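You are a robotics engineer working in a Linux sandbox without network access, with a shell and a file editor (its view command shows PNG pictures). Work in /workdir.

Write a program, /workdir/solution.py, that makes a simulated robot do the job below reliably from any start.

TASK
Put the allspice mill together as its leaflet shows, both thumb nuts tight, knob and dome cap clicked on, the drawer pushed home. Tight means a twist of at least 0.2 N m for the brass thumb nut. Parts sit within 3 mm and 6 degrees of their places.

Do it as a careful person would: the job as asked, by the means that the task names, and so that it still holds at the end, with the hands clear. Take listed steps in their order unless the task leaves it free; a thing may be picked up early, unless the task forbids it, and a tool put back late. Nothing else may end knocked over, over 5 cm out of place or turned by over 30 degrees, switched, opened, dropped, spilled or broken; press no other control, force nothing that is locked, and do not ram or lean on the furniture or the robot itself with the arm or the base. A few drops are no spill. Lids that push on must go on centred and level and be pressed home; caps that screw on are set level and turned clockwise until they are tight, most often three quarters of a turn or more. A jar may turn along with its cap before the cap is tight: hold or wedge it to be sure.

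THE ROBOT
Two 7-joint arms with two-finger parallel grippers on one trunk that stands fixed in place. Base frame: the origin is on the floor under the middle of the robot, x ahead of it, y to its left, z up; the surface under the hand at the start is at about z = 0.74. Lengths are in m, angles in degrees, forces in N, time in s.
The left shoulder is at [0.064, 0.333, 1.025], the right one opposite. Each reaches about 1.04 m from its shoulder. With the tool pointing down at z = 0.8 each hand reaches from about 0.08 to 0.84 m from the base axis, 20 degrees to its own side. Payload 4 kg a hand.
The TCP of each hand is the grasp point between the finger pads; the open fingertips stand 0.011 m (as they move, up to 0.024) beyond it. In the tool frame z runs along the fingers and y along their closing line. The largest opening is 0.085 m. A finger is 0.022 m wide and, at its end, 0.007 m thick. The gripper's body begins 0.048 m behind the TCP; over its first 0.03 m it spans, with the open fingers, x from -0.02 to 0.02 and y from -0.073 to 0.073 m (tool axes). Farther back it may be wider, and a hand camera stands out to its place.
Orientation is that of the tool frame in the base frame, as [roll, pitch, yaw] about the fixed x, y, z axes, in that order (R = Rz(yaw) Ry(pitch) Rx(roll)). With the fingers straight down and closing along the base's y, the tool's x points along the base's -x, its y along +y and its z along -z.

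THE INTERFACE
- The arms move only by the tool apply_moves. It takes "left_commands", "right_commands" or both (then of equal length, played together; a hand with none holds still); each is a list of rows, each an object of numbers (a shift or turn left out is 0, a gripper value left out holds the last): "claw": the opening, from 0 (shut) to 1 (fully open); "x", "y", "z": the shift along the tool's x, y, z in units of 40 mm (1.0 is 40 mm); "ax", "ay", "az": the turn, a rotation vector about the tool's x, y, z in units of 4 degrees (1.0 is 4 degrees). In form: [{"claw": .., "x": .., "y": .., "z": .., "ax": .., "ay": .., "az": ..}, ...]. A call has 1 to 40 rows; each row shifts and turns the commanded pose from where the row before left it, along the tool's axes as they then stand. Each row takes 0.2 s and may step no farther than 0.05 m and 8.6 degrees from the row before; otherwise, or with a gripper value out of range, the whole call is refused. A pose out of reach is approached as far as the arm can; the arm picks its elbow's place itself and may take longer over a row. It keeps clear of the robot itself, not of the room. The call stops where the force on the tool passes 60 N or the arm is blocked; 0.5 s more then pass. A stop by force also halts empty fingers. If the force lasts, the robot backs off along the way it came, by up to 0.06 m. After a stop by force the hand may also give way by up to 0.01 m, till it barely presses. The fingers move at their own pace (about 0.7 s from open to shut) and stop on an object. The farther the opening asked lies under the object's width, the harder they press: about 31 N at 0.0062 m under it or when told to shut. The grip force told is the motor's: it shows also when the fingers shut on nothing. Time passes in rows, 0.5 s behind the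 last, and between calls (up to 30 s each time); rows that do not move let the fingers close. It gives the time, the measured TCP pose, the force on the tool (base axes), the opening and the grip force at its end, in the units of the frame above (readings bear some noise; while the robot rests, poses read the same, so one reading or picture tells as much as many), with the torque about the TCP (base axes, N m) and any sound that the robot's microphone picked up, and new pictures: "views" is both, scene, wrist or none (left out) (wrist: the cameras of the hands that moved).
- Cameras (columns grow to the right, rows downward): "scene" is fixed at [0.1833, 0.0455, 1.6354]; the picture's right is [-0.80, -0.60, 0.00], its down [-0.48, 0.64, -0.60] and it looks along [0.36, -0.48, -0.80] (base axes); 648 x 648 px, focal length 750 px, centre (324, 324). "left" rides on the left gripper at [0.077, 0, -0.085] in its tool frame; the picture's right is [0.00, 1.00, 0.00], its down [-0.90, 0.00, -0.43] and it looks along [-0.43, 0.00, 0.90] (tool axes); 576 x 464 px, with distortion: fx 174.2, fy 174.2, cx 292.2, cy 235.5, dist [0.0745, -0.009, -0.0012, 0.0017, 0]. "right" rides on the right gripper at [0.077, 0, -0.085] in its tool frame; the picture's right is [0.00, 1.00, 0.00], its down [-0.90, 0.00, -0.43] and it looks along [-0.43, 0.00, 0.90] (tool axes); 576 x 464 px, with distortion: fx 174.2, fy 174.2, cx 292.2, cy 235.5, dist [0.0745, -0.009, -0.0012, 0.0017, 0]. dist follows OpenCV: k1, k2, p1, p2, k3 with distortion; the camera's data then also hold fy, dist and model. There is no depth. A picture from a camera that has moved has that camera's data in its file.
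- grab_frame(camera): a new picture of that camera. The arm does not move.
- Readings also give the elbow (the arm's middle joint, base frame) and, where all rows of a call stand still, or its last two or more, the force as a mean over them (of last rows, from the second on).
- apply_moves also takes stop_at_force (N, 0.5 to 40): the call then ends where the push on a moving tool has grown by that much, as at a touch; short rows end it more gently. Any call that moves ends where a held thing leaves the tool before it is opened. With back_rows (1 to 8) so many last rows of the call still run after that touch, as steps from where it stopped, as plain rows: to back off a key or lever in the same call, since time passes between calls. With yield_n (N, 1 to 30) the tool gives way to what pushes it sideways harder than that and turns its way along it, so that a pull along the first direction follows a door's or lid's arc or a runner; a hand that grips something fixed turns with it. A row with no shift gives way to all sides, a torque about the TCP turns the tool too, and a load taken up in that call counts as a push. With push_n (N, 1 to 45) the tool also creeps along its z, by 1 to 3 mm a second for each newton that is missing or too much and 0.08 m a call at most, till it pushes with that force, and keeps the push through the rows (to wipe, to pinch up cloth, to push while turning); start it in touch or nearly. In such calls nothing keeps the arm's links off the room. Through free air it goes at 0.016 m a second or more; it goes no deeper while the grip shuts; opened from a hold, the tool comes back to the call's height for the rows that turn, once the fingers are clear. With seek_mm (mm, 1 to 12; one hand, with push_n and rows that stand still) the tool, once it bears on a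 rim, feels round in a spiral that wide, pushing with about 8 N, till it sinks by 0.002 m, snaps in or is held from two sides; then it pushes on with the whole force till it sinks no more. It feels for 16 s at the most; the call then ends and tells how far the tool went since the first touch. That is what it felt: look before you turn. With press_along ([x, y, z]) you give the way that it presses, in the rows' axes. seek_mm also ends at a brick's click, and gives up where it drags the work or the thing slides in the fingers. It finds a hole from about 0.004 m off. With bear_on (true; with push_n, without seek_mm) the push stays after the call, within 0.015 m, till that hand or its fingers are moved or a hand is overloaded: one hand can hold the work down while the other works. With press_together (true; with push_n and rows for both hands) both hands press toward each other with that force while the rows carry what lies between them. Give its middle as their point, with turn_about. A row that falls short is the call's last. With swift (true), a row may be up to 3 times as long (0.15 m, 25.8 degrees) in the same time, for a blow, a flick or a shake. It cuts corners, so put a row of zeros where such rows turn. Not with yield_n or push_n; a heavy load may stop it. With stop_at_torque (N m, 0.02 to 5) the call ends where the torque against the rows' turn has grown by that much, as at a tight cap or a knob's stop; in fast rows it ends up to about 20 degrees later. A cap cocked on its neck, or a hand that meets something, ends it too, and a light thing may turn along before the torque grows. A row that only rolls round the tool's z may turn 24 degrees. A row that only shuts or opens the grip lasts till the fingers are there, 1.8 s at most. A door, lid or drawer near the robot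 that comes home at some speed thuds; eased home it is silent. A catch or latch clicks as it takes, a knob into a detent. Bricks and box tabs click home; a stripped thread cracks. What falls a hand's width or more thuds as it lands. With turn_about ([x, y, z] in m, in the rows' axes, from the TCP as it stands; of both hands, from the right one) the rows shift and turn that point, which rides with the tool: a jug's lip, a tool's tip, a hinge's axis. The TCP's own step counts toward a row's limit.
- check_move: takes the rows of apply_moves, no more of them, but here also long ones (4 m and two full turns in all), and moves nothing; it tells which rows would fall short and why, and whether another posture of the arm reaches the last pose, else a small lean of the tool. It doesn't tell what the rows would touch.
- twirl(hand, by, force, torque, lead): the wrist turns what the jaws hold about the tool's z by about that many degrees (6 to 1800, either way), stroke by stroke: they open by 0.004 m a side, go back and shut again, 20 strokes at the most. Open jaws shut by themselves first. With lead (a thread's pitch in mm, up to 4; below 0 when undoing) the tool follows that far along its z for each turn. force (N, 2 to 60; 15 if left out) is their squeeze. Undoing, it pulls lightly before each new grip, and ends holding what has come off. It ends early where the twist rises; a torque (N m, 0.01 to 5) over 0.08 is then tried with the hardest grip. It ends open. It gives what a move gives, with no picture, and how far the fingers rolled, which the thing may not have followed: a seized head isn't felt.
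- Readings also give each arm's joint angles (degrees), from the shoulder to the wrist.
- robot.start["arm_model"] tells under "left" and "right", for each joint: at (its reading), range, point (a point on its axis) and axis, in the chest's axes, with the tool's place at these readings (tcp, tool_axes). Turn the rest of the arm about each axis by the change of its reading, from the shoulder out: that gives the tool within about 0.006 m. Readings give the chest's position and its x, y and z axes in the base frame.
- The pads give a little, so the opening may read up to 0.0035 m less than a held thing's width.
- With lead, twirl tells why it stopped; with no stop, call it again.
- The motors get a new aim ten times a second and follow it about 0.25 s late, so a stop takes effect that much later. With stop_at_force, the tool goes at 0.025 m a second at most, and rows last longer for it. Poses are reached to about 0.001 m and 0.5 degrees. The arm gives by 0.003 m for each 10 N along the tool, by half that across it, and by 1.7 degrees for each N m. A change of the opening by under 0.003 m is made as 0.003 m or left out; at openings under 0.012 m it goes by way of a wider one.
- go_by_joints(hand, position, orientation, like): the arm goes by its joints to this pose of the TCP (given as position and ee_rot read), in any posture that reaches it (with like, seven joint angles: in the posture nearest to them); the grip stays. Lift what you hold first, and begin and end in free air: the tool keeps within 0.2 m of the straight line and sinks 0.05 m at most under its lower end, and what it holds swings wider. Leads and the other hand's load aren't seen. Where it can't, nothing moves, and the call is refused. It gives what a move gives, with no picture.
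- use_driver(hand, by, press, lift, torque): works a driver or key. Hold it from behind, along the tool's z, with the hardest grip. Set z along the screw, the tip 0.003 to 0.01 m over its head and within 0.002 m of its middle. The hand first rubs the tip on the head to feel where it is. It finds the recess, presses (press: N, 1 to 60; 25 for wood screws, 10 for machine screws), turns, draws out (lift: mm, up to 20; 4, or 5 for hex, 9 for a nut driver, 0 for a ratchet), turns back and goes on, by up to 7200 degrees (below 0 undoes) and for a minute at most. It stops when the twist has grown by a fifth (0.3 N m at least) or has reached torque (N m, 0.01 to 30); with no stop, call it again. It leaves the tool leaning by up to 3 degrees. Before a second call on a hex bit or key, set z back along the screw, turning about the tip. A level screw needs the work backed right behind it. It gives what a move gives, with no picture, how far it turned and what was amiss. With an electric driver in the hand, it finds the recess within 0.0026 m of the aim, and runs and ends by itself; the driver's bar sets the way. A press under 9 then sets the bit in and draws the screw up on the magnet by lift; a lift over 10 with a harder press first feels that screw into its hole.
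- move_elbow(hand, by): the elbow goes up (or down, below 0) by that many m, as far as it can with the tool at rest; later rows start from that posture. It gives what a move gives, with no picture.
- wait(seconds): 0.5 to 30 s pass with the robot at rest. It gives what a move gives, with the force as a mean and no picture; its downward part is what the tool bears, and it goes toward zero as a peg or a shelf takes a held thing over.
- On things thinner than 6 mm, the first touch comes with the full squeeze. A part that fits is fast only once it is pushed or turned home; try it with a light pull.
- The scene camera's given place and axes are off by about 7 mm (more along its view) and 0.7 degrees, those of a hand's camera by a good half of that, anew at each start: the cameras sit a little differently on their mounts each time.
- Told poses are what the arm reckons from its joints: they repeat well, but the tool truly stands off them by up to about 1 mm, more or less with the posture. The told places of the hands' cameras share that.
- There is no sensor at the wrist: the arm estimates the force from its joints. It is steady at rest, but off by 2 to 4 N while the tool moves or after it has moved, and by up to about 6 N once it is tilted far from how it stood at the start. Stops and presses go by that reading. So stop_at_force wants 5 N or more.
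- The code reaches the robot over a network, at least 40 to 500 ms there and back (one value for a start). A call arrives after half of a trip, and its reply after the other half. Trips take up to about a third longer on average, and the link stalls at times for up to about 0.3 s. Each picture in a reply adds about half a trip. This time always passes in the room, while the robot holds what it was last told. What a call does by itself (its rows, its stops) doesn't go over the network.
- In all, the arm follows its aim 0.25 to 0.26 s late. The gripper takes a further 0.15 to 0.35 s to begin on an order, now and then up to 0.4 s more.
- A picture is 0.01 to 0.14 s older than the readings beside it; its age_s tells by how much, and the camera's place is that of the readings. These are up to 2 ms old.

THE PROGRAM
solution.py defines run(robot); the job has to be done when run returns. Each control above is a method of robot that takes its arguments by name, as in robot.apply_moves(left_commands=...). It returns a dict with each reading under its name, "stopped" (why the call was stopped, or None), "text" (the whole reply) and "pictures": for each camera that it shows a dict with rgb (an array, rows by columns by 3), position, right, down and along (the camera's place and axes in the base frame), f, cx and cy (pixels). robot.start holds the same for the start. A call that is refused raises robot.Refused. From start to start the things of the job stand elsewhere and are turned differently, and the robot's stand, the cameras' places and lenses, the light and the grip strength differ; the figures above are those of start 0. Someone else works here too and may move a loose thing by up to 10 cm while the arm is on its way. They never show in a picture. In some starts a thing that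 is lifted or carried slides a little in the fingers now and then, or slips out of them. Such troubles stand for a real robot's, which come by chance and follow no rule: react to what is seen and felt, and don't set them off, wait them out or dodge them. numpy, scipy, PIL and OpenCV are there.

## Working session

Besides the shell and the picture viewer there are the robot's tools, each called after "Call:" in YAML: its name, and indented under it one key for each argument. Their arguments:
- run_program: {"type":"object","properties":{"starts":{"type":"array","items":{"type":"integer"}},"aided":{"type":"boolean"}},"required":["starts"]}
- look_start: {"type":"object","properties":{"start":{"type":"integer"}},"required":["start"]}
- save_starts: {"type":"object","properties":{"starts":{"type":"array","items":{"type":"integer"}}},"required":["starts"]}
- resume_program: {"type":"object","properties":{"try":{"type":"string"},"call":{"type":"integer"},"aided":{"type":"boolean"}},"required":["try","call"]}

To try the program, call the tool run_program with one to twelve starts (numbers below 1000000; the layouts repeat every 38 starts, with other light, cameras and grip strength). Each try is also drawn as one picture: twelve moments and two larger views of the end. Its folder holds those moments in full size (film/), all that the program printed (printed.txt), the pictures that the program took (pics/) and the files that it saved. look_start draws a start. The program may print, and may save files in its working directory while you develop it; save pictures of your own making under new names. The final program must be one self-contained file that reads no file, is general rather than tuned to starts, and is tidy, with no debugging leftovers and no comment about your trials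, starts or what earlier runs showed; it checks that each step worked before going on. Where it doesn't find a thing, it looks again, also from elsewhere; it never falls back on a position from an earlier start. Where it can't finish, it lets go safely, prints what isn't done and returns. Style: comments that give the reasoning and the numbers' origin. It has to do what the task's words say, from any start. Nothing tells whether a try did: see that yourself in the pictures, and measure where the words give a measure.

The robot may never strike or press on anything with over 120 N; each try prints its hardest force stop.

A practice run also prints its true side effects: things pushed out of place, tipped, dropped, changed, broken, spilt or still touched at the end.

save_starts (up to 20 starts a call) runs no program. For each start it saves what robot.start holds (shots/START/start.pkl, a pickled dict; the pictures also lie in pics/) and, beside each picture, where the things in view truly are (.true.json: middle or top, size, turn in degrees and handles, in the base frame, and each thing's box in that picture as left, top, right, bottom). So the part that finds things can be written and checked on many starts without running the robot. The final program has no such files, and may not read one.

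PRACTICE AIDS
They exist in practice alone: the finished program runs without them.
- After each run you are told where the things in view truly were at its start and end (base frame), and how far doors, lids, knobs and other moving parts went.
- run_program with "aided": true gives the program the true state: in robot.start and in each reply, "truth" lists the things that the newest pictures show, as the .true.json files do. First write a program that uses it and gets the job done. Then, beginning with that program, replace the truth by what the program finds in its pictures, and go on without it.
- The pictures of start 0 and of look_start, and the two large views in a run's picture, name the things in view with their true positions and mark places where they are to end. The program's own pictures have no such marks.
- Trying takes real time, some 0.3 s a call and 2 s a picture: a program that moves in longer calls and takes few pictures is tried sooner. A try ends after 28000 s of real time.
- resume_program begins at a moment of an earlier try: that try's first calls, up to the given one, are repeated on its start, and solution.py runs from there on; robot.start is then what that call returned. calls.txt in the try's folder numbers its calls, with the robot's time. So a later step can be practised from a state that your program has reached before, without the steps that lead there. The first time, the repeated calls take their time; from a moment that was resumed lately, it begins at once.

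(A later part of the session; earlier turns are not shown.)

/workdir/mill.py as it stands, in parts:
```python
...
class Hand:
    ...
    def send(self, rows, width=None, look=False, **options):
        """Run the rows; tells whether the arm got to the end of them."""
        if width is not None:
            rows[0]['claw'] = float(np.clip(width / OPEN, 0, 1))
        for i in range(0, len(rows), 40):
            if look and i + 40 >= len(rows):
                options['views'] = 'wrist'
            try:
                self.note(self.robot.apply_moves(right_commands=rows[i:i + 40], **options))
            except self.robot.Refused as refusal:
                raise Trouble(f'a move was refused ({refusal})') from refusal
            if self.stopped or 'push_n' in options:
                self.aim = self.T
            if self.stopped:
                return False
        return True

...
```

```bash
cd /workdir; sed -n '/^682 DROP cap/,$p' runs/038_start3/log.txt | sed -e 's/apply_moves//' -e 's/ T \[[^]]*\]//' | cut -c1-235 | head -150
```

```text
682 DROP cap row 0 from (box frame) [  3.  -0. 187.]
    #296 683.2  n=5  {} -> [ 566.2 -406.6  957.1] [179.8, -0.6, 25.7] F [0.76, 0.79, 0.61] w 0.032 0.2 J [-18  32 -15  81   8  68  28] 
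    #297 684.5  n=1 claw=0 {} -> [ 566.2 -406.6  957.1] [179.8, -0.6, 25.7] F [0.77, 0.77, 0.63] w 0.0 24.1 J [-18  32 -15  81   8  68  28] 
    #298 685.9  n=4  {'stop_at_force': 6} -> [ 565.6 -406.3  948. ] [-179.8, -0.9, 25.7] F [0.6, 1.3, 0.1] w 0.0 25.0 J [-18  33 -15  82   8  66  28] heard: snap
685.9 ['heard: snap']
    #299 687.2  n=1 claw=24 {} -> [ 565.7 -406.4  947.9] [-179.8, -0.9, 25.7] F [0.58, 1.27, 0.06] w 0.0239 0.1 J [-18  33 -15  82   8  66  28] 
687 TROUBLE the cap slipped out of the fingers
687 STATE at call 299 placed 10
    #300 690.4  n=13 claw=85 {'views': 'wrist'} -> [ 566.9 -385.9  998.2] [-180.0, 0.1, 91.8] F [0.58, -1.34, 0.05] w 0.0853 0.0 J [-24  33 -30  75  16  76  85] 
    #301 694.7  n=18 claw=85 {'views': 'wrist'} -> [ 586.6 -409.3  997.8] [-179.8, 0.3, -8.3] F [1.27, 0.27, 0.96] w 0.0853 0.0 J [-12  33  -6  70   3  77  -2] 
    #302 698.9  n=18 claw=85 {'views': 'wrist'} -> [ 560.4 -425.3  998.5] [-180.0, 0.1, -108.1] F [1.86, 0.74, 0.95] w 0.0853 0.1 J [ -1  30  16  76  -8  75 -90] 
699 part cap 3 q 0.68 [  3.5   0.4 164.9   0.    0.   -0. ] truth [ 565. -405.  914.] foot 905 yaw 82.0 tilt 2 box yaw 115.6
699 dropped_in cap True lost False [([4.0, 1.0, 173.0], 2)]
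    #303 701.6  n=5 claw=0 {'views': 'wrist'} -> [ 565.2 -405.6  995.9] [-180.0, -0.4, -109.1] F [0.96, 2.15, -0.12] w 0.0 16.8 J [  2  30  17  76  -8  75 -94] 
702 box q 0.74 [ 0.37 -1.  ] 0.02
    #304 704.9  n=13  {'stop_at_force': 6} -> [ 566.5 -406.6  948.2] [179.9, 0.1, -109.6] F [0.1, -0.3, 0.5] w 0.0 16.7 J [  1  32  16  82  -9  68 -93] 
    #305 706.8  n=7  {'stop_at_force': 15} -> [ 568.  -407.   947.6] [-179.4, 0.2, -109.6] F [-0.6, -1.1, 14.3] w 0.0 21.1 J [  1  32  16  82 -10  67 -93] 
    #306 708.8  n=7  {'stop_at_force': 22} -> [ 569.7 -408.   947.4] [-179.0, 0.3, -109.7] F [-3.8, -0.7, 28.2] w 0.0 21.4 J [  1  32  16  82 -10  66 -93] 
    #307 710.8  n=7  {'stop_at_force': 30} -> [ 570.  -408.5  947.2] [-178.7, 0.4, -109.7] F [-8.0, -0.6, 44.1] w 0.0 20.9 J [  1  32  16  82 -10  66 -93] 
    #308 711.7  n=2  {} -> [ 569.4 -406.7  970.1] [180.0, 0.1, -109.6] F [0.0, -0.1, 1.5] w 0.0 17.1 J [  1  32  17  79  -9  71 -93] 
    #309 714.5  n=11 claw=55 {'views': 'wrist'} -> [ 536.4 -344.7  968.2] [-179.9, 0.0, -64.2] F [0.7, 0.7, 2.0] w 0.0549 0.0 J [  2  26   6  87  -3  67 -60] 
714 box q 0.88 [-0.4   1.19] 0.05
714 part crank 1 q 0.66 [  3.5   0.1 150.    0.    0.   -1.4] truth [ 551. -373.  896.] foot 881 yaw 114.0 tilt 6 box yaw 115.7
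    #310 717.4  n=11  {'stop_at_force': 6} -> [ 536.2 -343.4  927.8] [180.0, 0.0, -64.2] F [1.5, 1.0, 0.7] w 0.0549 0.0 J [  2  29   6  91  -3  60 -60] 
    #311 719.4  n=1 claw=23 {} -> [ 536.1 -343.9  928.1] [-179.9, 0.0, -64.2] F [1.49, 1.2, 0.59] w 0.0244 29.6 J [  2  29   6  91  -3  60 -60] 
    #312 720.6  n=1 claw=48 {} -> [ 536.  -343.9  928.1] [180.0, 0.1, -64.2] F [1.31, 1.26, 0.37] w 0.0481 0.0 J [  2  29   6  91  -3  60 -60] 
    #313 721.5  n=2  {'views': 'wrist'} -> [ 536.  -343.9  968. ] [-179.9, 0.0, -64.2] F [1.5, -1.1, -0.2] w 0.0481 0.0 J [  2  26   6  87  -3  67 -60] 
    #314 722.9  n=1 claw=55 {'views': 'wrist'} -> [ 536.  -343.9  967.9] [-179.9, 0.0, -64.2] F [1.3, -1.1, -0.3] w 0.0551 0.0 J [  2  26   6  87  -3  67 -60] 
723 box q 0.88 [ 0.23 -0.11] 0.07
723 part crank 1 q 0.65 [  3.2  -0.1 150.    0.1   0.1   0.1] truth [ 551. -373.  896.] foot 881 yaw 116.0 tilt 6 box yaw 115.8
723 STATE at call 314 placed 11
723 grip drawer [-0. -4. 41.] [90.  0.] 51.6 room 13.0
    #315 731.4  n=38 claw=65 {'views': 'wrist'} -> [ 511.1 -224.4  836.8] [179.9, -0.1, 179.7] F [1.48, 1.21, -1.03] w 0.0653 0.0 J [-17  46 -49  99  41  55 131] 
731 spot drawer False merit -0.53 moved [0. 0.] 0.0 tool yaw 360 tilt -0 truth [ 435. -267.  760.] foot 740 yaw -78.0 tilt 0
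    #316 734.8  n=13 claw=85 {'views': 'wrist'} -> [ 512.2 -215.5  862.6] [-179.9, 0.1, 113.6] F [0.7, 0.63, -0.65] w 0.0853 0.0 J [ -7  38 -33  97  25  53  78] 
    #317 739.0  n=18 claw=85 {'views': 'wrist'} -> [ 525.5 -222.7  862.5] [-179.8, -0.1, 13.9] F [-0.72, 1.8, -0.09] w 0.0853 0.1 J [ 8 34 -6 96  4 50 -3] 
    #318 743.3  n=18 claw=85 {'views': 'wrist'} -> [ 516.2 -234.7  862. ] [-179.9, -0.2, -86.6] F [1.7, -0.9, 0.6] w 0.0853 0.0 J [ 26  34  21  99 -14  50 -85] 
743   locate drawer 3  24 [ 516. -225.] [741.] merit 0.17 mid [ 507.5 -248.7  796.9] lean 91 axis -77 yaw -167 cpu 19.8
743   locate drawer 3  24 [ 508. -249.] [741.] merit 0.20 mid [ 484.  -259.4  760.8] lean 1 axis -179 yaw 102 cpu 19.2
743 examine drawer False rest 0 truth [ 428. -270.  760.] foot 740 yaw -78.0 tilt 0
    #319 776.1  n=11 claw=85 {'views': 'wrist'} -> [420.7 -90.4 990. ] [-180.0, 0.2, -90.2] F [-0.39, 0.02, 0.07] w 0.0853 0.1 J [  50   20   22   94   -8   68 -115] 
    #320 777.9  n=6 claw=85 {'views': 'wrist'} -> [ 419.8 -180.2  990.1] [179.9, 0.0, -90.0] F [0.02, -0.6, 1.79] w 0.0853 0.0 J [  42   15   25  101   -7   66 -105] 
    #321 779.7  n=6 claw=85 {'views': 'wrist'} -> [ 420.3 -269.9  990.1] [179.9, 0.0, -90.0] F [1.03, 1.06, 0.49] w 0.0853 0.1 J [ 32  12  28 105  -6  64 -92] 
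    #322 781.7  n=7 claw=85 {'views': 'wrist'} -> [ 420.4 -359.7  990.8] [179.9, -0.1, -90.0] F [1.03, 1.1, 0.12] w 0.0853 0.0 J [ 22  11  32 106  -7  64 -77] 
    #323 783.8  n=7 claw=85 {'views': 'wrist'} -> [ 420.2 -449.8  990.4] [-179.7, 0.0, -89.9] F [1.39, 1.78, 1.12] w 0.0853 0.0 J [ 10  14  35 104  -9  65 -61] 
    #324 785.8  n=7 claw=85 {'views': 'wrist'} -> [ 420.5 -540.   990.3] [179.8, 0.1, -89.9] F [0.01, -0.23, 0.32] w 0.0853 0.0 J [ -3  20  37  96 -13  68 -46] 
    #325 787.8  n=7 claw=85 {'views': 'wrist'} -> [ 419.8 -630.   990.6] [-179.7, -0.1, -89.9] F [-0.08, 0.05, -0.58] w 0.0853 0.0 J [-16  26  37  87 -17  72 -35] 
    #326 789.8  n=7 claw=85 {'views': 'wrist'} -> [ 419.2 -719.9  990.7] [179.8, 0.0, -90.3] F [-0.05, 1.96, -0.8] w 0.0853 0.0 J [-28  35  36  73 -20  78 -28] 
    #327 792.3  n=9 claw=85 {'views': 'wrist'} -> [ 630.6 -661.7  989.8] [180.0, -0.2, -120.0] F [2.02, -0.43, 0.08] w 0.0853 0.1 J [-22  57  39  28 -32 100 -81] 
    #328 794.3  n=7 claw=85 {'views': 'wrist'} -> [ 671.1 -579.1  990.2] [-179.9, 0.0, -112.1] F [1.56, 0.97, 0.82] w 0.0853 0.0 J [-14  57  37  29 -31  99 -81] 
    #329 796.3  n=7 claw=85 {'views': 'wrist'} -> [ 699.  -492.6  990.5] [-179.9, 0.1, -103.6] F [1.39, -0.62, 1.4] w 0.0853 0.1 J [ -7  56  35  29 -29  99 -81] 
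    #330 798.4  n=7 claw=85 {'views': 'wrist'} -> [ 715.  -402.3  991.3] [-179.9, 0.1, -96.2] F [0.69, 1.05, -0.19] w 0.0853 0.1 J [  2  56  37  29 -30  99 -81] 
    #331 800.4  n=7 claw=85 {'views': 'wrist'} -> [ 717.8 -311.4  989.7] [180.0, 0.2, -88.2] F [0.87, 1.54, -0.67] w 0.0853 0.1 J [  9  56  35  30 -29  99 -81] 
    #332 802.4  n=7 claw=85 {'views': 'wrist'} -> [ 708.1 -220.3  989.6] [179.9, -0.1, -79.9] F [1.52, 0.65, 0.29] w 0.0853 0.0 J [ 17  56  33  30 -27  98 -81] 
    #333 804.4  n=7 claw=85 {'views': 'wrist'} -> [ 686.1 -131.8  989.7] [179.8, -0.1, -71.9] F [1.03, 0.53, 0.9] w 0.0853 0.0 J [ 25  56  32  30 -26  98 -81] 
    #334 806.4  n=7 claw=85 {'views': 'wrist'} -> [652.3 -46.6 989.7] [-179.8, -0.1, -64.1] F [-0.07, 0.28, -0.97] w 0.0853 0.0 J [ 33  55  33  31 -27  97 -81] 
    #335 808.7  n=8 claw=85 {'views': 'wrist'} -> [ 570.2 -130.3  990.5] [180.0, 0.2, -90.0] F [0.31, 1.32, 0.13] w 0.0853 0.1 J [ 42  38  40  69 -24  81 -94] 
    #336 810.8  n=7 claw=85 {'views': 'wrist'} -> [570.3 -39.8 989.6] [179.8, -0.1, -90.0] F [0.89, 0.9, 1.17] w 0.0853 0.0 J [  47   44   40   58  -27   86 -104] 
    #337 812.7  n=6 claw=85 {'views': 'wrist'} -> [569.3  49.3 989.8] [179.8, -0.1, -90.0] F [-1.83, 1.11, -1.2] w 0.0853 0.0 J [  48   52   38   41  -29   94 -114] 
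    #338 814.5  n=6 claw=85 {'views': 'wrist'} -> [549.3 121.2 990.2] [-179.7, -0.1, -90.0] F [-1.4, 0.63, 0.62] w 0.0853 0.0 J [  50   58   37   25  -31  101 -125] 
814   locate drawer 20  25.95404132779024 [ 412. -274.] [741.] merit 0.64 mid [ 428.3 -270.7  759.5] lean 0 axis -46 yaw -78 cpu 17.6
814   locate drawer 20  25.95404132779024 [ 658. -150.] [741. 757.] merit 0.00 mid [ 658.  -149.2  760.8] lean 0 axis 0 yaw 0 cpu 33.8
814   locate drawer 20  25.95404132779024 [ 580. -420.] [741. 809. 863.] merit 0.00 mid [ 580.  -419.2  760.8] lean 0 axis 0 yaw 0 cpu 22.3
814   locate drawer 20  25.95404132779024 [ 572. -413.] [741. 809. 863.] merit 0.00 mid [ 572.1 -411.7  760.8] lean 0 axis 0 yaw 0 cpu 15.0
814   locate drawer 20  25.95404132779024 [ 478. -317.] [741. 863.] merit 0.19 mid [ 457.3 -291.2  774.1] lean 59 axis 106 yaw 99 cpu 33.5
814   locate drawer 20  25.95404132779024 [ 550. -317.] [741. 809. 863.] merit 0.10 mid [ 567.5 -322.8  919.3] lean 90 axis 10 yaw -80 cpu 52.8
    #339 848.1  n=14 claw=85 {'views': 'wrist'} -> [ 428.4 -280.5  860.6] [179.8, 0.0, -90.0] F [-0.22, 0.9, -0.2] w 0.0853 0.0 J [ 37  27  41 117 -25  44 -71] 
    #340 852.4  n=18 claw=85 {'views': 'wrist'} -> [ 438.3 -269.1  861.6] [180.0, -0.1, 9.6] F [1.29, -0.74, 0.95] w 0.0853 0.1 J [ 20  25  15 114  -9  42  10] 
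    #341 856.6  n=18 claw=85 {'views': 'wrist'} -> [ 424.9 -261.6  861.1] [179.9, 0.1, 109.9] F [1.5, -0.1, 0.96] w 0.0853 0.1 J [  0  24 -14 116   9  41  90] 
857   locate drawer 3  24 [ 428. -271.] [741.] merit 0.69 mid [ 428.1 -271.   760.5] lean 0 axis -45 yaw -78 cpu 17.7
857 examine drawer True rest 0 truth [ 428. -270.  760.] foot 740 yaw -78.0 tilt 0
857 searched drawer True truth [ 428. -270.  760.] foot 740 yaw -78.0 tilt 0 in box frame [([186.0, 66.0, 19.0], 0)]
857 grip drawer [-0. -4. 41.] [90.  0.] 51.6 room 13.0
    #342 883.9  n=40 claw=65 {} -> [ 423.6 -272.3  837. ] [179.9, -0.1, -168.3] F [0.3, 1.1, 0.5] w 0.0653 0.0 J [  49   37   59  120  -44   49 -132] 
    #343 884.9  n=2  {'views': 'wrist'} -> [ 423.4 -271.8  837.4] [179.8, -0.1, -168.3] F [0.65, 1.58, 0.43] w 0.0653 0.0 J [  50   37   59  120  -43   49 -132] 
885 spot drawer True merit 0.73 moved [-0.03  0.26] 0.0 tool yaw 12 tilt -0 
    #344 887.8  n=11  {'stop_at_force': 6} -> [ 423.3 -272.   796.4] [179.8, -0.2, -168.3] F [-1.2, -0.5, 1.1] w 0.0653 0.0 J [  46   42   54  122  -51   44 -126] 
    #345 889.3  n=5  {'stop_at_force': 6} -> [ 423.2 -271.8  781.3] [-180.0, 0.3, -168.2] F [-1.3, -0.4, 0.2] w 0.0653 0.0 J [  44   43   52  123  -54   41 -124] 
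    #346 890.5  n=1 claw=42 {} -> [ 423.3 -272.1  781.5] [-179.9, 0.3, -168.3] F [-0.98, -0.63, 0.32] w 0.052 27.4 J [  44   43   52  123  -54   41 -124] 
    #347 898.9  n=39  {'views': 'wrist'} -> [ 685.1 -351.9  795.5] [179.9, 0.1, 25.3] F [2.6, 1.6, -0.4] w 0.052 27.1 J [  4  57  14  63 -14  62  36] 
899 hold drawer 1 kept [ 0.1  0.3 -0.1] slid [-0.   0.5 -0.1] gain 0.05 w 52.0 yaw 205 tilt 0 TRUE [-1.5 -0.3  0.8] tilt 0 (thought 0)
    #348 902.5  n=14  {'views': 'wrist'} -> [ 658.4 -350.1  823.4] [179.9, 0.0, 25.8] F [6.5, 3.6, 4.4] w 0.052 27.6 J [  5  51  14  70 -13  61  36] 
902 hold drawer 2 kept [ 0.1  0.4 -0.1] slid [-0.1  0.6 -0.1] gain 0.03 w 52.0 yaw 206 tilt -0 TRUE [-1.7 -0.7 -3.3] tilt 33 (thought 0) SLID
    #349 905.7  n=12  {} -> [ 682.6 -354.   793.2] [-179.8, 0.5, 25.2] F [0.0, 0.9, 2.4] w 0.052 27.0 J [  4  57  15  63 -14  62  36] 
906 box q 0.00 [0. 0.] -0.00
    #350 906.9  n=3  {'stop_at_force': 6} -> [ 678.4 -355.4  797.3] [179.9, 0.1, 25.7] F [1.8, 0.6, -0.7] w 0.052 26.7 J [  4  56  15  65 -14  61  36] 
    #351 907.7  n=1  {} -> [ 678.4 -355.4  794. ] [179.9, 0.2, 25.7] F [1.5, 0.0, -0.5] w 0.052 26.9 J [  4  56  15  65 -14  61  36] 
    #352 908.7  n=2  {'stop_at_force': 6} -> [ 675.6 -356.   794.3] [179.9, 0.0, 25.8] F [4.4, 2.1, -1.3] w 0.052 27.4 J [  4  56  15  66 -14  60  37] 
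    #353 909.9  n=11  {'stop_at_force': 6} -> [ 675.3 -356.1  793.8] [179.8, 0.2, 26.0] F [2.8, 0.0, -1.4] w 0.052 26.4 J [  4  56  15  66 -14  60  37] stopped in row 3: the force on the tool changed by as much as was asked; the comman
    #354 927.1  n=3  {'push_n': 9, 'seek_mm': 3} -> [ 669.7 -360.2  792.1] [-179.5, -0.3, 26.0] F [8.02, 2.65, -0.82] w 0.052 27.3 J [  3  55  13  68 -13  59  38] the right tool went since the first touch: [-0.0062, -0.004, -0.0028]
    #355 943.8  n=3  {'push_n': 9, 'seek_mm': 3} -> [ 664.9 -358.   790.3] [179.0, -0.7, 26.5] F [8.25, 3.46, 0.79] w 0.052 27.3 J [  4  54  13  71 -12  56  37] the right tool went since the first touch: [-0.0048, 0.0024, -0.0017]
    #356 960.6  n=3  {'push_n': 9, 'seek_mm': 3} -> [ 661.6 -357.1  792.3] [175.6, 0.0, 26.3] F [8.02, 3.19, 1.11] w 0.052 27.2 J [ 6 53 14 73 -9 53 34] the right tool went since the first touch: [-0.0033, 0.0008, 0.0018]
961 sink drawer False calls 6 off (box frame) [  2.5 -24.7  -2.4] F [6.9 2.1 0.7]
    #357 961.8  n=3  {} -> [ 678.4 -349.7  791.1] [175.9, 0.3, 26.3] F [-0.9, 0.7, 1.2] w 0.052 27.2 J [ 7 55 14 68 -9 57 33] 
    #358 962.5  n=1  {'views': 'wrist'} -> [ 685.  -351.6  793.8] [179.7, 0.3, 25.5] F [0.4, -0.9, -1.0] w 0.052 27.1 J [  4  57  12  63 -11  62  34] 
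962 hold drawer 1 kept [-0.6  0.1 -0.4] slid [  2.5   8.7 -12. ] gain 0.22 w 52.0 yaw 206 tilt 0 TRUE [ 2.1 -0.6 -0.9] tilt 18 (thought 0) SLID
    #359 966.3  n=15  {'views': 'wrist'} -> [ 656.1 -352.4  821. ] [179.6, 0.6, 25.6] F [0.9, -0.7, 4.1] w 0.052 26.9 J [  4  51  13  70 -10  61  34] 
966 hold drawer 2 kept [-0.3 -0.1 -0.3] slid [  2.7   9.  -11.6] gain 0.22 w 52.0 yaw 206 tilt 1 TRUE [ 2.  -0.5 -2.7] tilt 32 (thought 0) SLID
    #360 970.0  n=14  {} -> [ 684.2 -352.   792.8] [-180.0, -0.2, 25.5] F [-0.5, 1.2, 3.2] w 0.052 27.4 J [  3  56  12  64 -12  61  35] 
970 box q -0.07 [0. 0.] -0.00
    #361 971.2  n=2  {'views': 'wrist'} -> [ 677.3 -355.   800.9] [-179.6, -11.0, 25.8] F [0.9, -0.4, -1.5] w 0.052 26.7 J [ -2  49   7  79 -16  44  43] 
971 hold drawer 1 kept [-0.2  0.1 -0.4] slid [  1.4   5.6 -11.7] gain 0.14 w 52.0 yaw 206 tilt -11 TRUE [ 1.6 -0.5 -3. ] tilt 20 (thought 11) SLID
    #362 975.0  n=15  {'views': 'wrist'} -> [ 649.  -354.7  828.3] [180.0, -11.0, 25.9] F [1.8, 2.1, 6.4] w 0.052 27.4 J [ -2  44   6  85 -14  43  42] 
975 hold drawer 2 kept [-0.   0.2  0.2] slid [  1.7   6.2 -11.2] gain 0.14 w 52.0 yaw 206 tilt -11 TRUE [ 1.  -0.6 -3.7] tilt 25 (thought 11) SLID
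    #363 978.6  n=14  {} -> [ 676.1 -355.2  798.2] [-179.2, -11.1, 25.9] F [0.7, 1.2, 0.2] w 0.052 27.5 J [ -3  50   5  79 -15  44  42] 
979 box q -0.46 [0. 0.] -0.00
    #364 979.9  n=3  {'stop_at_force': 6} -> [ 674.1 -357.5  802.3] [-179.2, -11.1, 25.9] F [-0.5, 0.8, -0.9] w 0.052 26.8 J [ -2  49   7  79 -17  44  44] 
    #365 980.6  n=1  {} -> [ 673.7 -357.2  799.3] [-178.9, -10.7, 25.3] F [-0.4, 0.4, 0.7] w 0.052 26.6 J [ -2  50   7  79 -17  44  43] 
    #366 981.6  n=2  {'stop_at_force': 6} -> [ 670.  -359.6  799.8] [-179.1, -11.1, 25.9] F [0.9, 0.8, 0.9] w 0.052 26.6 J [ -3  49   6  80 -17  43  44] 
    #367 983.1  n=11  {'stop_at_force': 6} -> [ 664.7 -361.5  799.2] [-178.9, -10.7, 25.8] F [1.5, 0.6, 0.2] w 0.052 26.7 J [ -3  49   6  81 -17  43  44] stopped in row 5: the force on the tool changed by as much as was asked; the comm
    #368 984.5  n=10  {'stop_at_force': 6} -> [ 664.8 -361.5  799.4] [-178.9, -10.7, 25.8] F [0.4, 0.6, 0.0] w 0.052 27.0 J [ -3  49   6  81 -17  43  44] stopped in row 4: the force on the tool changed by as much as was asked; the comm
    #369 1001.6  n=3  {'push_n': 9, 'seek_mm': 4} -> [ 659.5 -364.4  795.4] [-179.0, -11.2, 25.5] F [7.04, 4.05, -1.86] w 0.052 26.5 J [ -4  48   5  83 -16  41  44] the right tool went since the first touch: [-0.0054, -0.003, -0.0049]
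    #370 1018.4  n=3  {'push_n': 9, 'seek_mm': 4} -> [ 657.5 -362.7  792.2] [-176.4, -11.2, 24.6] F [7.76, 4.75, -0.93] w 0.052 27.2 J [ -6  49   3  82 -17  43  45] the right tool went since the first touch: [-0.002, 0.0018, -0.0029]
    #371 1035.1  n=3  {'push_n': 9, 'seek_mm': 4} -> [ 654.8 -365.9  785.8] [179.5, -11.0, 25.8] F [7.53, 5.32, -0.4] w 0.052 27.1 J [ -4  48   4  85 -14  38  43] the right tool went since the first touch: [-0.0027, -0.0032, -0.0063]
1035 sink drawer False calls 7 off (box frame) [ -0.4 -20.5 -14. ] F [ 7.3  6.3 -0.1]
    #372 1036.3  n=3  {} -> [ 674.5 -358.2  786.1] [179.7, -10.9, 25.9] F [-1.9, -0.4, 4.2] w 0.052 26.8 J [ -3  50   5  80 -14  41  41] 
    #373 1037.1  n=1  {'views': 'wrist'} -> [ 679.3 -354.8  797.8] [-179.2, -10.4, 25.6] F [-1.2, 1.4, -2.1] w 0.052 26.9 J [ -3  50   5  77 -14  45  40] 
1037 hold drawer 1 kept [ 0.6 -0.1  0.2] slid [  0.7  -0.3 -12.9] gain 0.09 w 52.0 yaw 206 tilt -10 TRUE [ 4.  -1.1 -0.6] tilt 11 (thought 11) SLID
    #374 1040.8  n=15  {'views': 'wrist'} -> [ 651.5 -353.8  825.8] [-179.3, -10.7, 25.7] F [3.9, 2.1, 6.3] w 0.052 27.2 J [ -3  45   5  83 -14  44  41] 
1041 hold drawer 2 kept [ 0.3 -0.1  0.1] slid [ -0.6   0.2 -12.3] gain 0.08 w 52.0 yaw 206 tilt -11 TRUE [ 2.6 -0.7 -1.9] tilt 25 (thought 11) SLID
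    #375 1044.5  n=14  {} -> [ 677.9 -355.5  795.2] [-179.1, -10.5, 25.7] F [0.0, 1.0, -0.5] w 0.052 26.9 J [ -4  50   4  78 -13  44  40] 
1044 box q 0.00 [0. 0.] -0.00
    #376 1045.5  n=2  {'stop_at_force': 6} -> [ 676.4 -355.7  796.2] [179.8, -11.9, 25.9] F [0.2, 2.2, -1.3] w 0.052 26.8 J [ -4  49   4  80 -13  41  41] 
    #377 1046.3  n=1  {} -> [ 676.3 -355.9  793.8] [179.8, -11.8, 25.9] F [1.4, 2.5, -1.5] w 0.052 27.1 J [ -4  49   4  80 -13  41  41] 
    #378 1047.2  n=2  {'stop_at_force': 6} -> [ 672.9 -358.4  794.8] [179.5, -12.2, 25.4] F [1.8, 1.1, -2.0] w 0.052 27.2 J [ -4  49   3  82 -13  39  41] 
    #379 1049.5  n=11  {'stop_at_force': 6} -> [ 655.5 -365.7  793.5] [180.0, -12.6, 25.8] F [2.3, 0.9, -1.1] w 0.052 26.8 J [ -6  47   2  86 -14  37  43] stopped in row 8: the force on the tool changed by as much as was asked; the com
    #380 1050.8  n=6  {'stop_at_force': 6} -> [ 655.8 -365.   794.6] [179.8, -12.2, 25.9] F [0.9, 0.5, -0.5] w 0.052 27.1 J [ -6  47   2  86 -13  38  43] stopped in row 4: the force on the tool changed by as much as was asked; the comm
    #381 1068.0  n=3  {'push_n': 9, 'seek_mm': 5} -> [ 650.  -364.7  794.7] [175.4, -12.7, 27.3] F [8.61, 3.58, -1.73] w 0.052 27.3 J [ -3  45   4  90 -11  32  40] the right tool went since the first touch: [-0.0055, 0.0004, 0.0]
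    #382 1084.7  n=3  {'push_n': 9, 'seek_mm': 5} -> [ 647.  -364.7  796.2] [172.7, -12.3, 27.9] F [8.93, 2.62, -1.36] w 0.052 26.6 J [ 0 44  6 92 -8 29 38] the right tool went since the first touch: [-0.0033, 0.0002, 0.0013]
    #383 1101.5  n=3  {'push_n': 9, 'seek_mm': 5} -> [ 646.7 -370.9  790.7] [176.7, -12.8, 25.7] F [7.53, 3.24, -0.47] w 0.052 27.0 J [ -5  46   2  90 -10  32  39] the right tool went since the first touch: [-0.0002, -0.0064, -0.0051]
1102 sink drawer False calls 7 off (box frame) [-2.6 -8.4 -3.6] F [ 4.8  5.6 -1.1]
    #384 1102.9  n=4  {} -> [ 678.6 -357.   788.5] [177.0, -12.3, 25.6] F [-2.2, 2.1, 0.9] w 0.052 26.9 J [ -3  49   3  82 -10  36  37] 
1103 TROUBLE the drawer doesn't go into its place
    #385 1111.5  n=40  {'views': 'wrist'} -> [ 400.5 -271.1  835.8] [179.5, -11.8, -168.8] F [-0.7, -0.5, -0.9] w 0.052 26.4 J [  44   39   52  112  -32   58 -144] 
1112 hold drawer 1 kept [ 0.2  0.  -0.7] slid [ -0.2  -0.3 -13.6] gain 0.19 w 52.0 yaw 11 tilt -12 TRUE [7.1 0.4 1.2] tilt 11 (thought 12) SLID
    #386 1120.3  n=40  {} -> [ 377.  -270.7  835.9] [179.8, -11.8, 110.3] F [0.7, -0.5, -1.5] w 0.052 26.4 J [-39  38 -56 123  30  40  75] 
    #387 1123.5  n=13  {'views': 'wrist'} -> [ 370.6 -270.1  860.4] [179.9, -11.8, -168.9] F [0.0, 1.0, -1.6] w 0.052 27.1 J [-34  49 -73 114  44  69 131] 
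1124 hold drawer 2 kept [ 0.1  0.1 -0.7] slid [ -0.4  -0.3 -13.5] gain 0.17 w 52.0 yaw 371 tilt -12 TRUE [7.3 0.5 0.8] tilt 11 (thought 12) SLID
    #388 1132.3  n=40  {} -> [ 394.1 -270.6  836.2] [180.0, -11.5, -93.6] F [0.2, -0.1, 0.2] w 0.052 26.7 J [ 47  30  38 121 -11  38 -98] 
    #389 1135.3  n=12  {} -> [ 400.2 -271.1  835.4] [179.5, -11.7, -168.6] F [-0.8, 0.3, 0.2] w 0.052 27.3 J [  45   39   52  113  -33   58 -143] 
    #390 1136.0  n=1  {} -> [ 401.3 -270.9  800.5] [179.6, -13.4, -168.5] F [0.6, -2.7, 0.8] w 0.052 26.7 J [  42   44   49  112  -36   56 -141] 
    #391 1137.4  n=4  {'stop_at_force': 6} -> [ 400.9 -271.4  790.9] [179.7, -13.5, -168.5] F [-0.2, -1.0, -0.2] w 0.052 26.5 J [  42   45   48  113  -37   55 -140] 
    #392 1138.9  n=4  {'stop_at_force': 6} -> [ 402.  -269.7  785.7] [179.9, -13.0, -168.0] F [2.1, 0.3, -0.8] w 0.052 26.8 J [  42   46   48  113  -38   54 -140] stopped in row 4: the force on the tool changed by as much as was asked;
    #393 1140.2  n=3  {'stop_at_force': 6} -> [ 401.6 -270.9  785.2] [179.9, -13.0, -168.0] F [2.7, -0.8, -1.1] w 0.052 27.4 J [  42   46   48  113  -38   54 -140] stopped in row 3: the force on the tool changed by as much as was asked
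1140 sink drawer False calls 4 off (box frame) [-0.  -0.4  4. ] F [ 2.7 -0.8 -1.1]
    #394 1141.2  n=1 claw=65 {} -> [ 401.6 -270.9  785.2] [179.9, -13.0, -168.0] F [2.59, -0.79, -0.79] w 0.0647 0.0 J [  42   46   48  113  -38   54 -140] 
    #395 1142.2  n=2  {'views': 'wrist'} -> [ 401.1 -270.8  840.5] [179.9, -12.9, -168.0] F [0.5, -0.9, -0.8] w 0.0647 0.0 J [  45   40   53  111  -32   60 -144] 
1142 STATE at call 395 placed 11
1142 grip drawer [-0. -4. 41.] [90.  0.] 51.6 room 13.0
    #396 1143.4  n=2 claw=65 {'views': 'wrist'} -> [ 398.4 -271.9  836.6] [179.7, 0.0, -168.6] F [1.4, 0.5, -0.3] w 0.0647 0.0 J [  47   31   52  124  -38   42 -138] 
```

View /workdir/runs/038_start3/film.png

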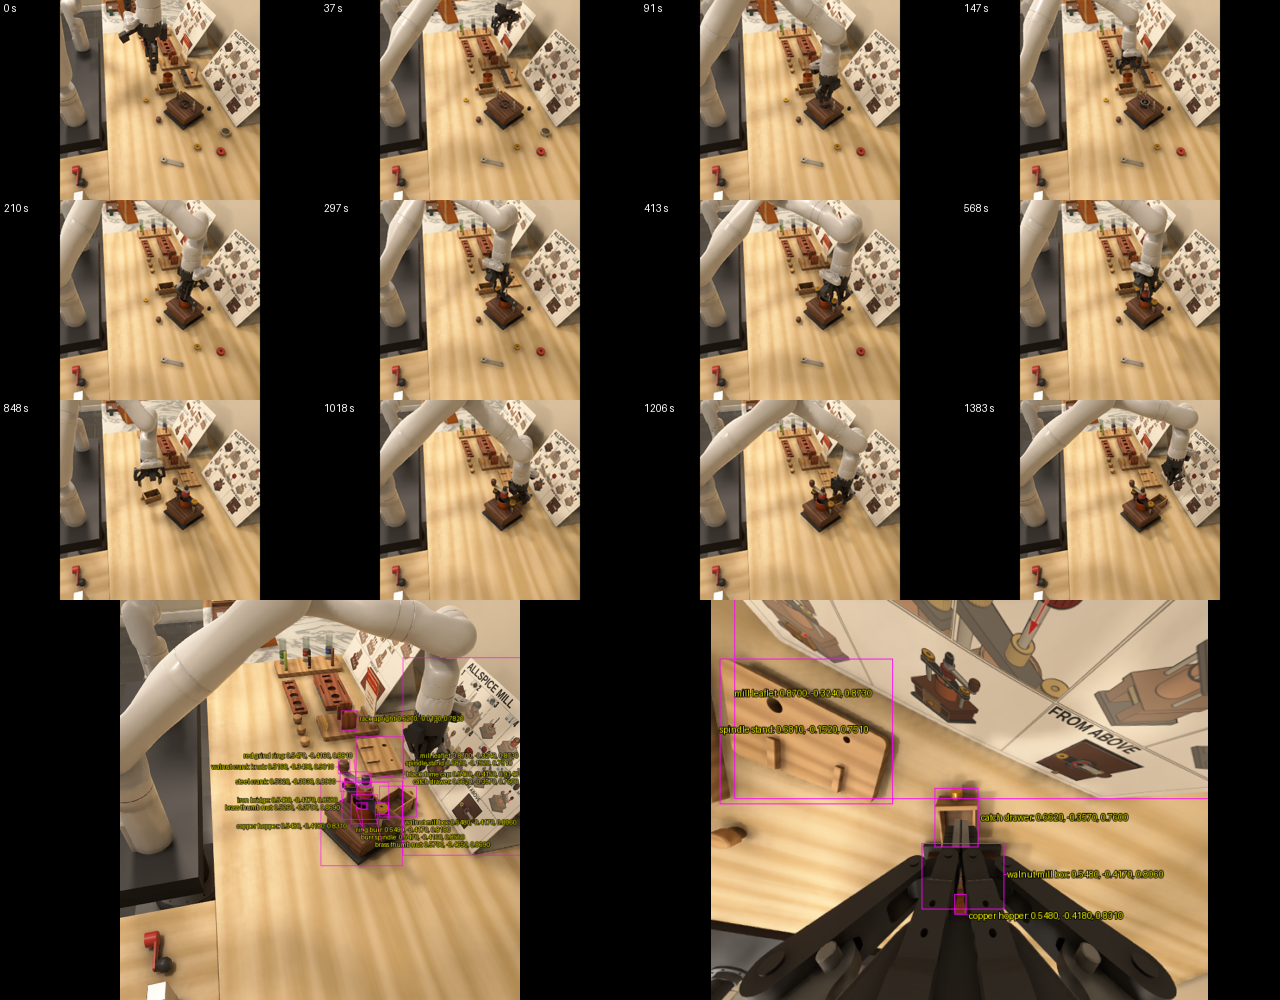

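```bash
cd /workdir; sed -n '/^1142 grip drawer/,/^1292 TROUBLE/p' runs/038_start3/log.txt | sed -e 's/apply_moves//' -e 's/ T \[[^]]*\]//' -e 's/ J \[[^]]*\]//' | cut -c1-190 | head -80; echo; grep -h "box q" -B3 runs/03[78]*/log.txt | grep -A3 "hold drawer" | grep "box q" | awk '{print $4}' | sort -n | tr '\n' ' '
```

```text
1142 grip drawer [-0. -4. 41.] [90.  0.] 51.6 room 13.0
    #396 1143.4  n=2 claw=65 {'views': 'wrist'} -> [ 398.4 -271.9  836.6] [179.7, 0.0, -168.6] F [1.4, 0.5, -0.3] w 0.0647 0.0 
1143 spot drawer True merit 0.74 moved [-5.89 -1.17] 0.2 tool yaw 11 tilt -0 
1143 grip drawer [-0. -4. 41.] [90.  0.] 51.6 room 13.0
    #397 1144.6  n=1 claw=65 {'views': 'wrist'} -> [ 392.8 -272.5  836.8] [-179.8, -0.2, -168.1] F [1.4, 1.4, -0.2] w 0.0647 0.0 
1145 spot drawer True merit 0.73 moved [-0.26 -0.22] 0.1 tool yaw 12 tilt -0 
    #398 1147.5  n=11  {'stop_at_force': 6} -> [ 392.1 -273.8  796.3] [179.8, -0.1, -168.1] F [1.1, 2.0, 0.4] w 0.0647 0.0 
    #399 1149.0  n=5  {'stop_at_force': 6} -> [ 391.7 -273.4  781.5] [180.0, 0.4, -168.1] F [0.4, -0.7, 1.7] w 0.0647 0.1 
    #400 1150.4  n=1 claw=42 {} -> [ 391.6 -273.3  781.7] [179.9, 0.4, -168.1] F [0.41, -0.7, 1.78] w 0.052 27.9 
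    #401 1158.6  n=38  {'views': 'wrist'} -> [ 686.5 -352.7  794.8] [179.8, 0.7, 25.6] F [0.3, 0.3, -1.9] w 0.052 27.8 
1159 hold drawer 1 kept [0.7 0.8 0. ] slid [-0.6  4.3  1.7] gain 0.23 w 52.0 yaw 206 tilt 1 TRUE [-2.1 -0.8  5.1] tilt 1 (thought 0) SLID
    #402 1162.1  n=14  {'views': 'wrist'} -> [ 657.9 -351.9  821.9] [179.9, 0.8, 25.5] F [3.7, 2.5, 5.0] w 0.052 28.2 
1162 hold drawer 2 kept [ 0.3  0.8 -0.8] slid [-0.5  4.3  1.7] gain 0.13 w 52.0 yaw 206 tilt 1 TRUE [-3.7 -0.6  0.3] tilt 29 (thought 0) SLID
    #403 1165.9  n=14  {} -> [ 686.2 -352.9  795. ] [179.7, 0.3, 25.5] F [1.1, 0.7, 2.8] w 0.052 27.8 
1166 box q 0.08 [0. 0.] -0.00
    #404 1167.3  n=4  {'stop_at_force': 6} -> [ 680.2 -354.6  799.3] [179.9, 2.0, 26.0] F [0.5, -0.4, -0.7] w 0.052 28.3 
    #405 1168.1  n=1  {} -> [ 680.5 -354.3  798.8] [179.8, 2.0, 26.0] F [0.0, -0.8, -0.2] w 0.052 27.1 
    #406 1169.1  n=2  {'stop_at_force': 6} -> [ 677.  -356.3  798.8] [-179.8, 2.4, 25.5] F [-0.3, -0.5, -1.7] w 0.052 27.9 
    #407 1171.1  n=11  {'stop_at_force': 6} -> [ 663.4 -362.5  798.9] [179.7, 1.5, 26.0] F [1.0, 1.0, -2.6] w 0.052 27.5 stopped in row 7: the force on the tool changed by as much as was ask
    #408 1172.4  n=7  {'stop_at_force': 6} -> [ 663.5 -362.6  798.7] [179.9, 1.8, 26.0] F [1.3, 0.7, -3.3] w 0.052 28.0 stopped in row 3: the force on the tool changed by as much as was aske
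    #409 1189.5  n=3  {'push_n': 9, 'seek_mm': 3} -> [ 657.6 -368.1  800.9] [179.8, 1.0, 25.1] F [8.16, 4.4, -3.1] w 0.052 27.5 the right tool went since the first touch: [-0.0054, -0.0056, 
    #410 1206.4  n=3  {'push_n': 9, 'seek_mm': 3} -> [ 655.8 -368.4  801.2] [-176.6, 1.4, 25.2] F [7.94, 3.68, -1.62] w 0.052 28.0 the right tool went since the first touch: [-0.0018, -0.000
    #411 1223.2  n=3  {'push_n': 9, 'seek_mm': 3} -> [ 655.6 -369.6  804.5] [-176.4, 1.1, 25.1] F [7.17, 4.36, -2.42] w 0.052 27.6 the right tool went since the first touch: [-0.0002, -0.001
1223 sink drawer False calls 7 off (box frame) [ -0.  -12.8   5.8] F [ 8.8  2.6 -3.3]
    #412 1224.5  n=4  {} -> [ 682.7 -356.4  803.3] [-177.2, 1.6, 24.9] F [1.1, 0.1, -0.9] w 0.052 28.0 
    #413 1225.4  n=1  {'views': 'wrist'} -> [ 686.1 -351.6  799.1] [179.8, 2.0, 25.6] F [0.2, -1.0, -0.5] w 0.052 27.5 
1225 hold drawer 1 kept [0.6 0.1 1.1] slid [ 4.1  4.7 -5. ] gain 0.44 w 52.0 yaw 206 tilt 2 TRUE [ 2.4 -1.1  5.5] tilt 7 (thought 2) SLID
    #414 1229.2  n=15  {'views': 'wrist'} -> [ 656.8 -351.3  824. ] [179.8, 1.9, 25.6] F [1.2, -0.3, -1.2] w 0.052 27.8 
1229 hold drawer 2 kept [0.6 0.1 1.1] slid [ 4.1  4.7 -5. ] gain 0.43 w 52.0 yaw 206 tilt 2 TRUE [ 2.4 -0.7  4.3] tilt 7 (thought 2) SLID
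    #415 1232.8  n=14  {} -> [ 686.3 -351.6  798.9] [179.9, 2.2, 26.1] F [0.8, 1.4, 0.1] w 0.052 27.3 
1233 box q -0.48 [0. 0.] -0.00
    #416 1233.7  n=1  {'views': 'wrist'} -> [ 681.  -353.8  798.7] [180.0, -4.5, 25.7] F [1.2, 3.1, 0.1] w 0.052 27.9 
1234 hold drawer 1 kept [1.  0.1 0.8] slid [ 4.2  4.7 -5. ] gain 0.43 w 52.0 yaw 206 tilt -5 TRUE [ 1.9 -1.2  4.8] tilt 0 (thought 5) SLID
    #417 1237.5  n=14  {'views': 'wrist'} -> [ 650.5 -353.8  823. ] [180.0, -4.4, 25.6] F [2.0, -0.2, 0.4] w 0.052 27.9 
1238 hold drawer 2 kept [0.8 0.1 1. ] slid [ 3.8  5.8 -5.8] gain 0.45 w 52.0 yaw 206 tilt -4 TRUE [ 2.1 -0.9  8.2] tilt 0 (thought 5) SLID
    #418 1241.3  n=14  {} -> [ 680.5 -354.2  798.7] [179.8, -4.7, 25.7] F [2.4, 0.1, -2.1] w 0.052 27.4 
1241 box q 0.03 [0. 0.] -0.00
    #419 1242.8  n=4  {'stop_at_force': 6} -> [ 674.8 -356.7  803.6] [179.9, -5.4, 25.6] F [3.4, 0.0, -1.8] w 0.052 28.0 
    #420 1243.5  n=1  {} -> [ 674.6 -357.   799.5] [179.9, -5.3, 25.6] F [2.9, 0.6, -0.3] w 0.052 28.0 
    #421 1244.5  n=2  {'stop_at_force': 6} -> [ 671.2 -359.4  799.8] [179.2, -5.4, 26.2] F [2.3, 1.4, -0.3] w 0.052 28.0 
    #422 1246.5  n=11  {'stop_at_force': 6} -> [ 657.9 -365.3  800.8] [179.5, -5.7, 25.6] F [1.8, -0.6, 0.3] w 0.052 28.1 stopped in row 7: the force on the tool changed by as much as was as
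    #423 1247.9  n=8  {'stop_at_force': 6} -> [ 657.5 -365.9  800. ] [179.5, -5.5, 25.5] F [0.4, 0.6, 0.5] w 0.052 27.7 stopped in row 4: the force on the tool changed by as much as was aske
    #424 1251.7  n=3  {'push_n': 9, 'seek_mm': 4} -> [ 651.  -367.8  806. ] [178.5, -12.2, 25.1] F [6.63, 2.61, 1.24] w 0.052 28.1 the right tool went since the first touch: [-0.0057, -0.002
    #425 1256.6  n=3  {'push_n': 9, 'seek_mm': 4} -> [ 640.5 -373.   813.8] [178.3, -21.6, 25.1] F [6.22, 3.55, 1.58] w 0.052 27.9 the right tool went since the first touch: [-0.0094, -0.004
1257 sink drawer True calls 6 off (box frame) [ -0.8 -16.8  16.3] F [2.2 1.2 1.1]
    #426 1257.9  n=1 claw=65 {} -> [ 640.4 -373.   813.7] [178.3, -21.5, 25.1] F [1.52, 0.89, 0.75] w 0.0647 0.1 
    #427 1258.9  n=2  {'views': 'wrist'} -> [ 639.7 -372.7  863.6] [178.3, -21.5, 25.1] F [0.2, 1.4, 0.4] w 0.0647 0.0 
    #428 1261.3  n=7 claw=0 {} -> [ 705.8 -342.5  835.6] [-179.9, -0.2, 25.7] F [1.0, -0.9, -0.1] w 0.0 25.2 
    #429 1264.3  n=13  {'stop_at_force': 6} -> [ 705.7 -341.9  804.8] [179.8, 0.1, 25.7] F [1.7, -0.2, 1.1] w 0.0 24.7 stopped in row 12: the force on the tool changed by as much as was aske
    #430 1265.6  n=5  {'stop_at_force': 6} -> [ 705.3 -342.2  804.8] [179.8, 0.2, 25.7] F [0.8, 0.4, 0.0] w 0.0 25.0 stopped in row 4: the force on the tool changed by as much as was asked; 
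    #431 1266.4  n=1  {} -> [ 727.3 -332.   804.1] [179.7, 0.2, 25.6] F [-1.1, 1.4, 0.1] w 0.0 25.4 
    #432 1267.6  n=3  {'views': 'wrist'} -> [ 727.1 -331.7  873.8] [179.7, 0.1, 25.7] F [-0.2, -1.8, -2.9] w 0.0 25.3 
1268 box q 0.00 [0. 0.] -0.00
1268 TROUBLE the drawer isn't home
1268 STATE at call 432 placed 12
    #433 1269.4  n=5 claw=0 {} -> [ 705.7 -342.4  834.9] [-179.8, 0.1, 25.7] F [1.5, -0.9, 0.5] w 0.0 25.4 
    #434 1272.2  n=12  {'stop_at_force': 6} -> [ 705.8 -342.1  804.6] [180.0, -0.1, 26.1] F [1.6, -0.1, 0.9] w 0.0 25.1 stopped in row 11: the force on the tool changed by as much as was ask
    #435 1273.6  n=5  {'stop_at_force': 6} -> [ 705.6 -342.3  804.7] [179.9, -0.3, 26.1] F [1.2, -0.2, 0.4] w 0.0 24.5 stopped in row 4: the force on the tool changed by as much as was asked
    #436 1274.5  n=1  {} -> [ 727.4 -331.1  804.9] [-180.0, -0.1, 26.1] F [0.8, 0.1, -1.3] w 0.0 24.7 
    #437 1275.6  n=3  {'views': 'wrist'} -> [ 727.4 -331.3  874.6] [-180.0, -0.2, 26.1] F [0.6, -0.2, -0.1] w 0.0 25.1 
1276 box q 0.00 [0. 0.] -0.00
1276 TROUBLE the drawer isn't home
1276 STATE at call 437 placed 12
    #438 1277.5  n=5 claw=0 {} -> [ 705.2 -342.7  835.1] [-179.9, 0.1, 25.6] F [0.8, 1.0, 0.9] w 0.0 24.1 
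    #439 1280.4  n=12  {'stop_at_force': 6} -> [ 705.5 -342.   804.7] [179.9, -0.1, 26.1] F [0.9, 0.3, -0.4] w 0.0 24.8 stopped in row 12: the force on the tool changed by as much as was ask
    #440 1281.7  n=5  {'stop_at_force': 6} -> [ 705.7 -342.2  804.8] [179.9, -0.1, 26.1] F [0.1, 0.0, -0.3] w 0.0 24.8 stopped in row 4: the force on the tool changed by as much as was asked
    #441 1282.5  n=1  {} -> [ 727.2 -331.5  804.7] [179.9, 0.0, 26.1] F [-0.5, -0.3, -0.2] w 0.0 24.6 
    #442 1283.7  n=3  {'views': 'wrist'} -> [ 726.9 -331.1  874.5] [179.9, -0.1, 26.1] F [0.7, 0.7, 0.0] w 0.0 25.4 
1284 box q 0.00 [0. 0.] -0.00
1284 TROUBLE the drawer isn't home
1284 STATE at call 442 placed 12
    #443 1285.5  n=5 claw=0 {} -> [ 705.8 -342.4  835.7] [-180.0, 0.2, 25.5] F [1.9, -1.0, 1.1] w 0.0 25.4 
    #444 1288.5  n=13  {'stop_at_force': 6} -> [ 705.8 -341.6  804.5] [180.0, 0.2, 26.0] F [1.2, 1.3, 0.8] w 0.0 25.1 stopped in row 12: the force on the tool changed by as much as was asked
    #445 1289.9  n=5  {'stop_at_force': 6} -> [ 705.4 -341.7  804.5] [179.9, 0.0, 26.0] F [0.1, 1.0, -0.6] w 0.0 25.7 stopped in row 4: the force on the tool changed by as much as was asked;
    #446 1290.7  n=1  {} -> [ 727.8 -331.1  804.7] [179.9, 0.1, 26.0] F [1.3, -0.4, -0.1] w 0.0 24.7 
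    #447 1291.8  n=3  {'views': 'wrist'} -> [ 727.3 -331.5  874.4] [179.9, 0.0, 26.0] F [0.9, -0.3, -2.7] w 0.0 24.6 
1292 box q 0.00 [0. 0.] -0.00
1292 TROUBLE the drawer isn't home

-0.60 -0.48 -0.46 -0.07 -0.06 -0.04 0.00 0.00 0.00 0.03 0.08 0.26 0.50 0.53 0.53 0.54 0.54 0.56 0.57 0.58 0.58 0.60 0.60 0.61 0.62 0.62 
```

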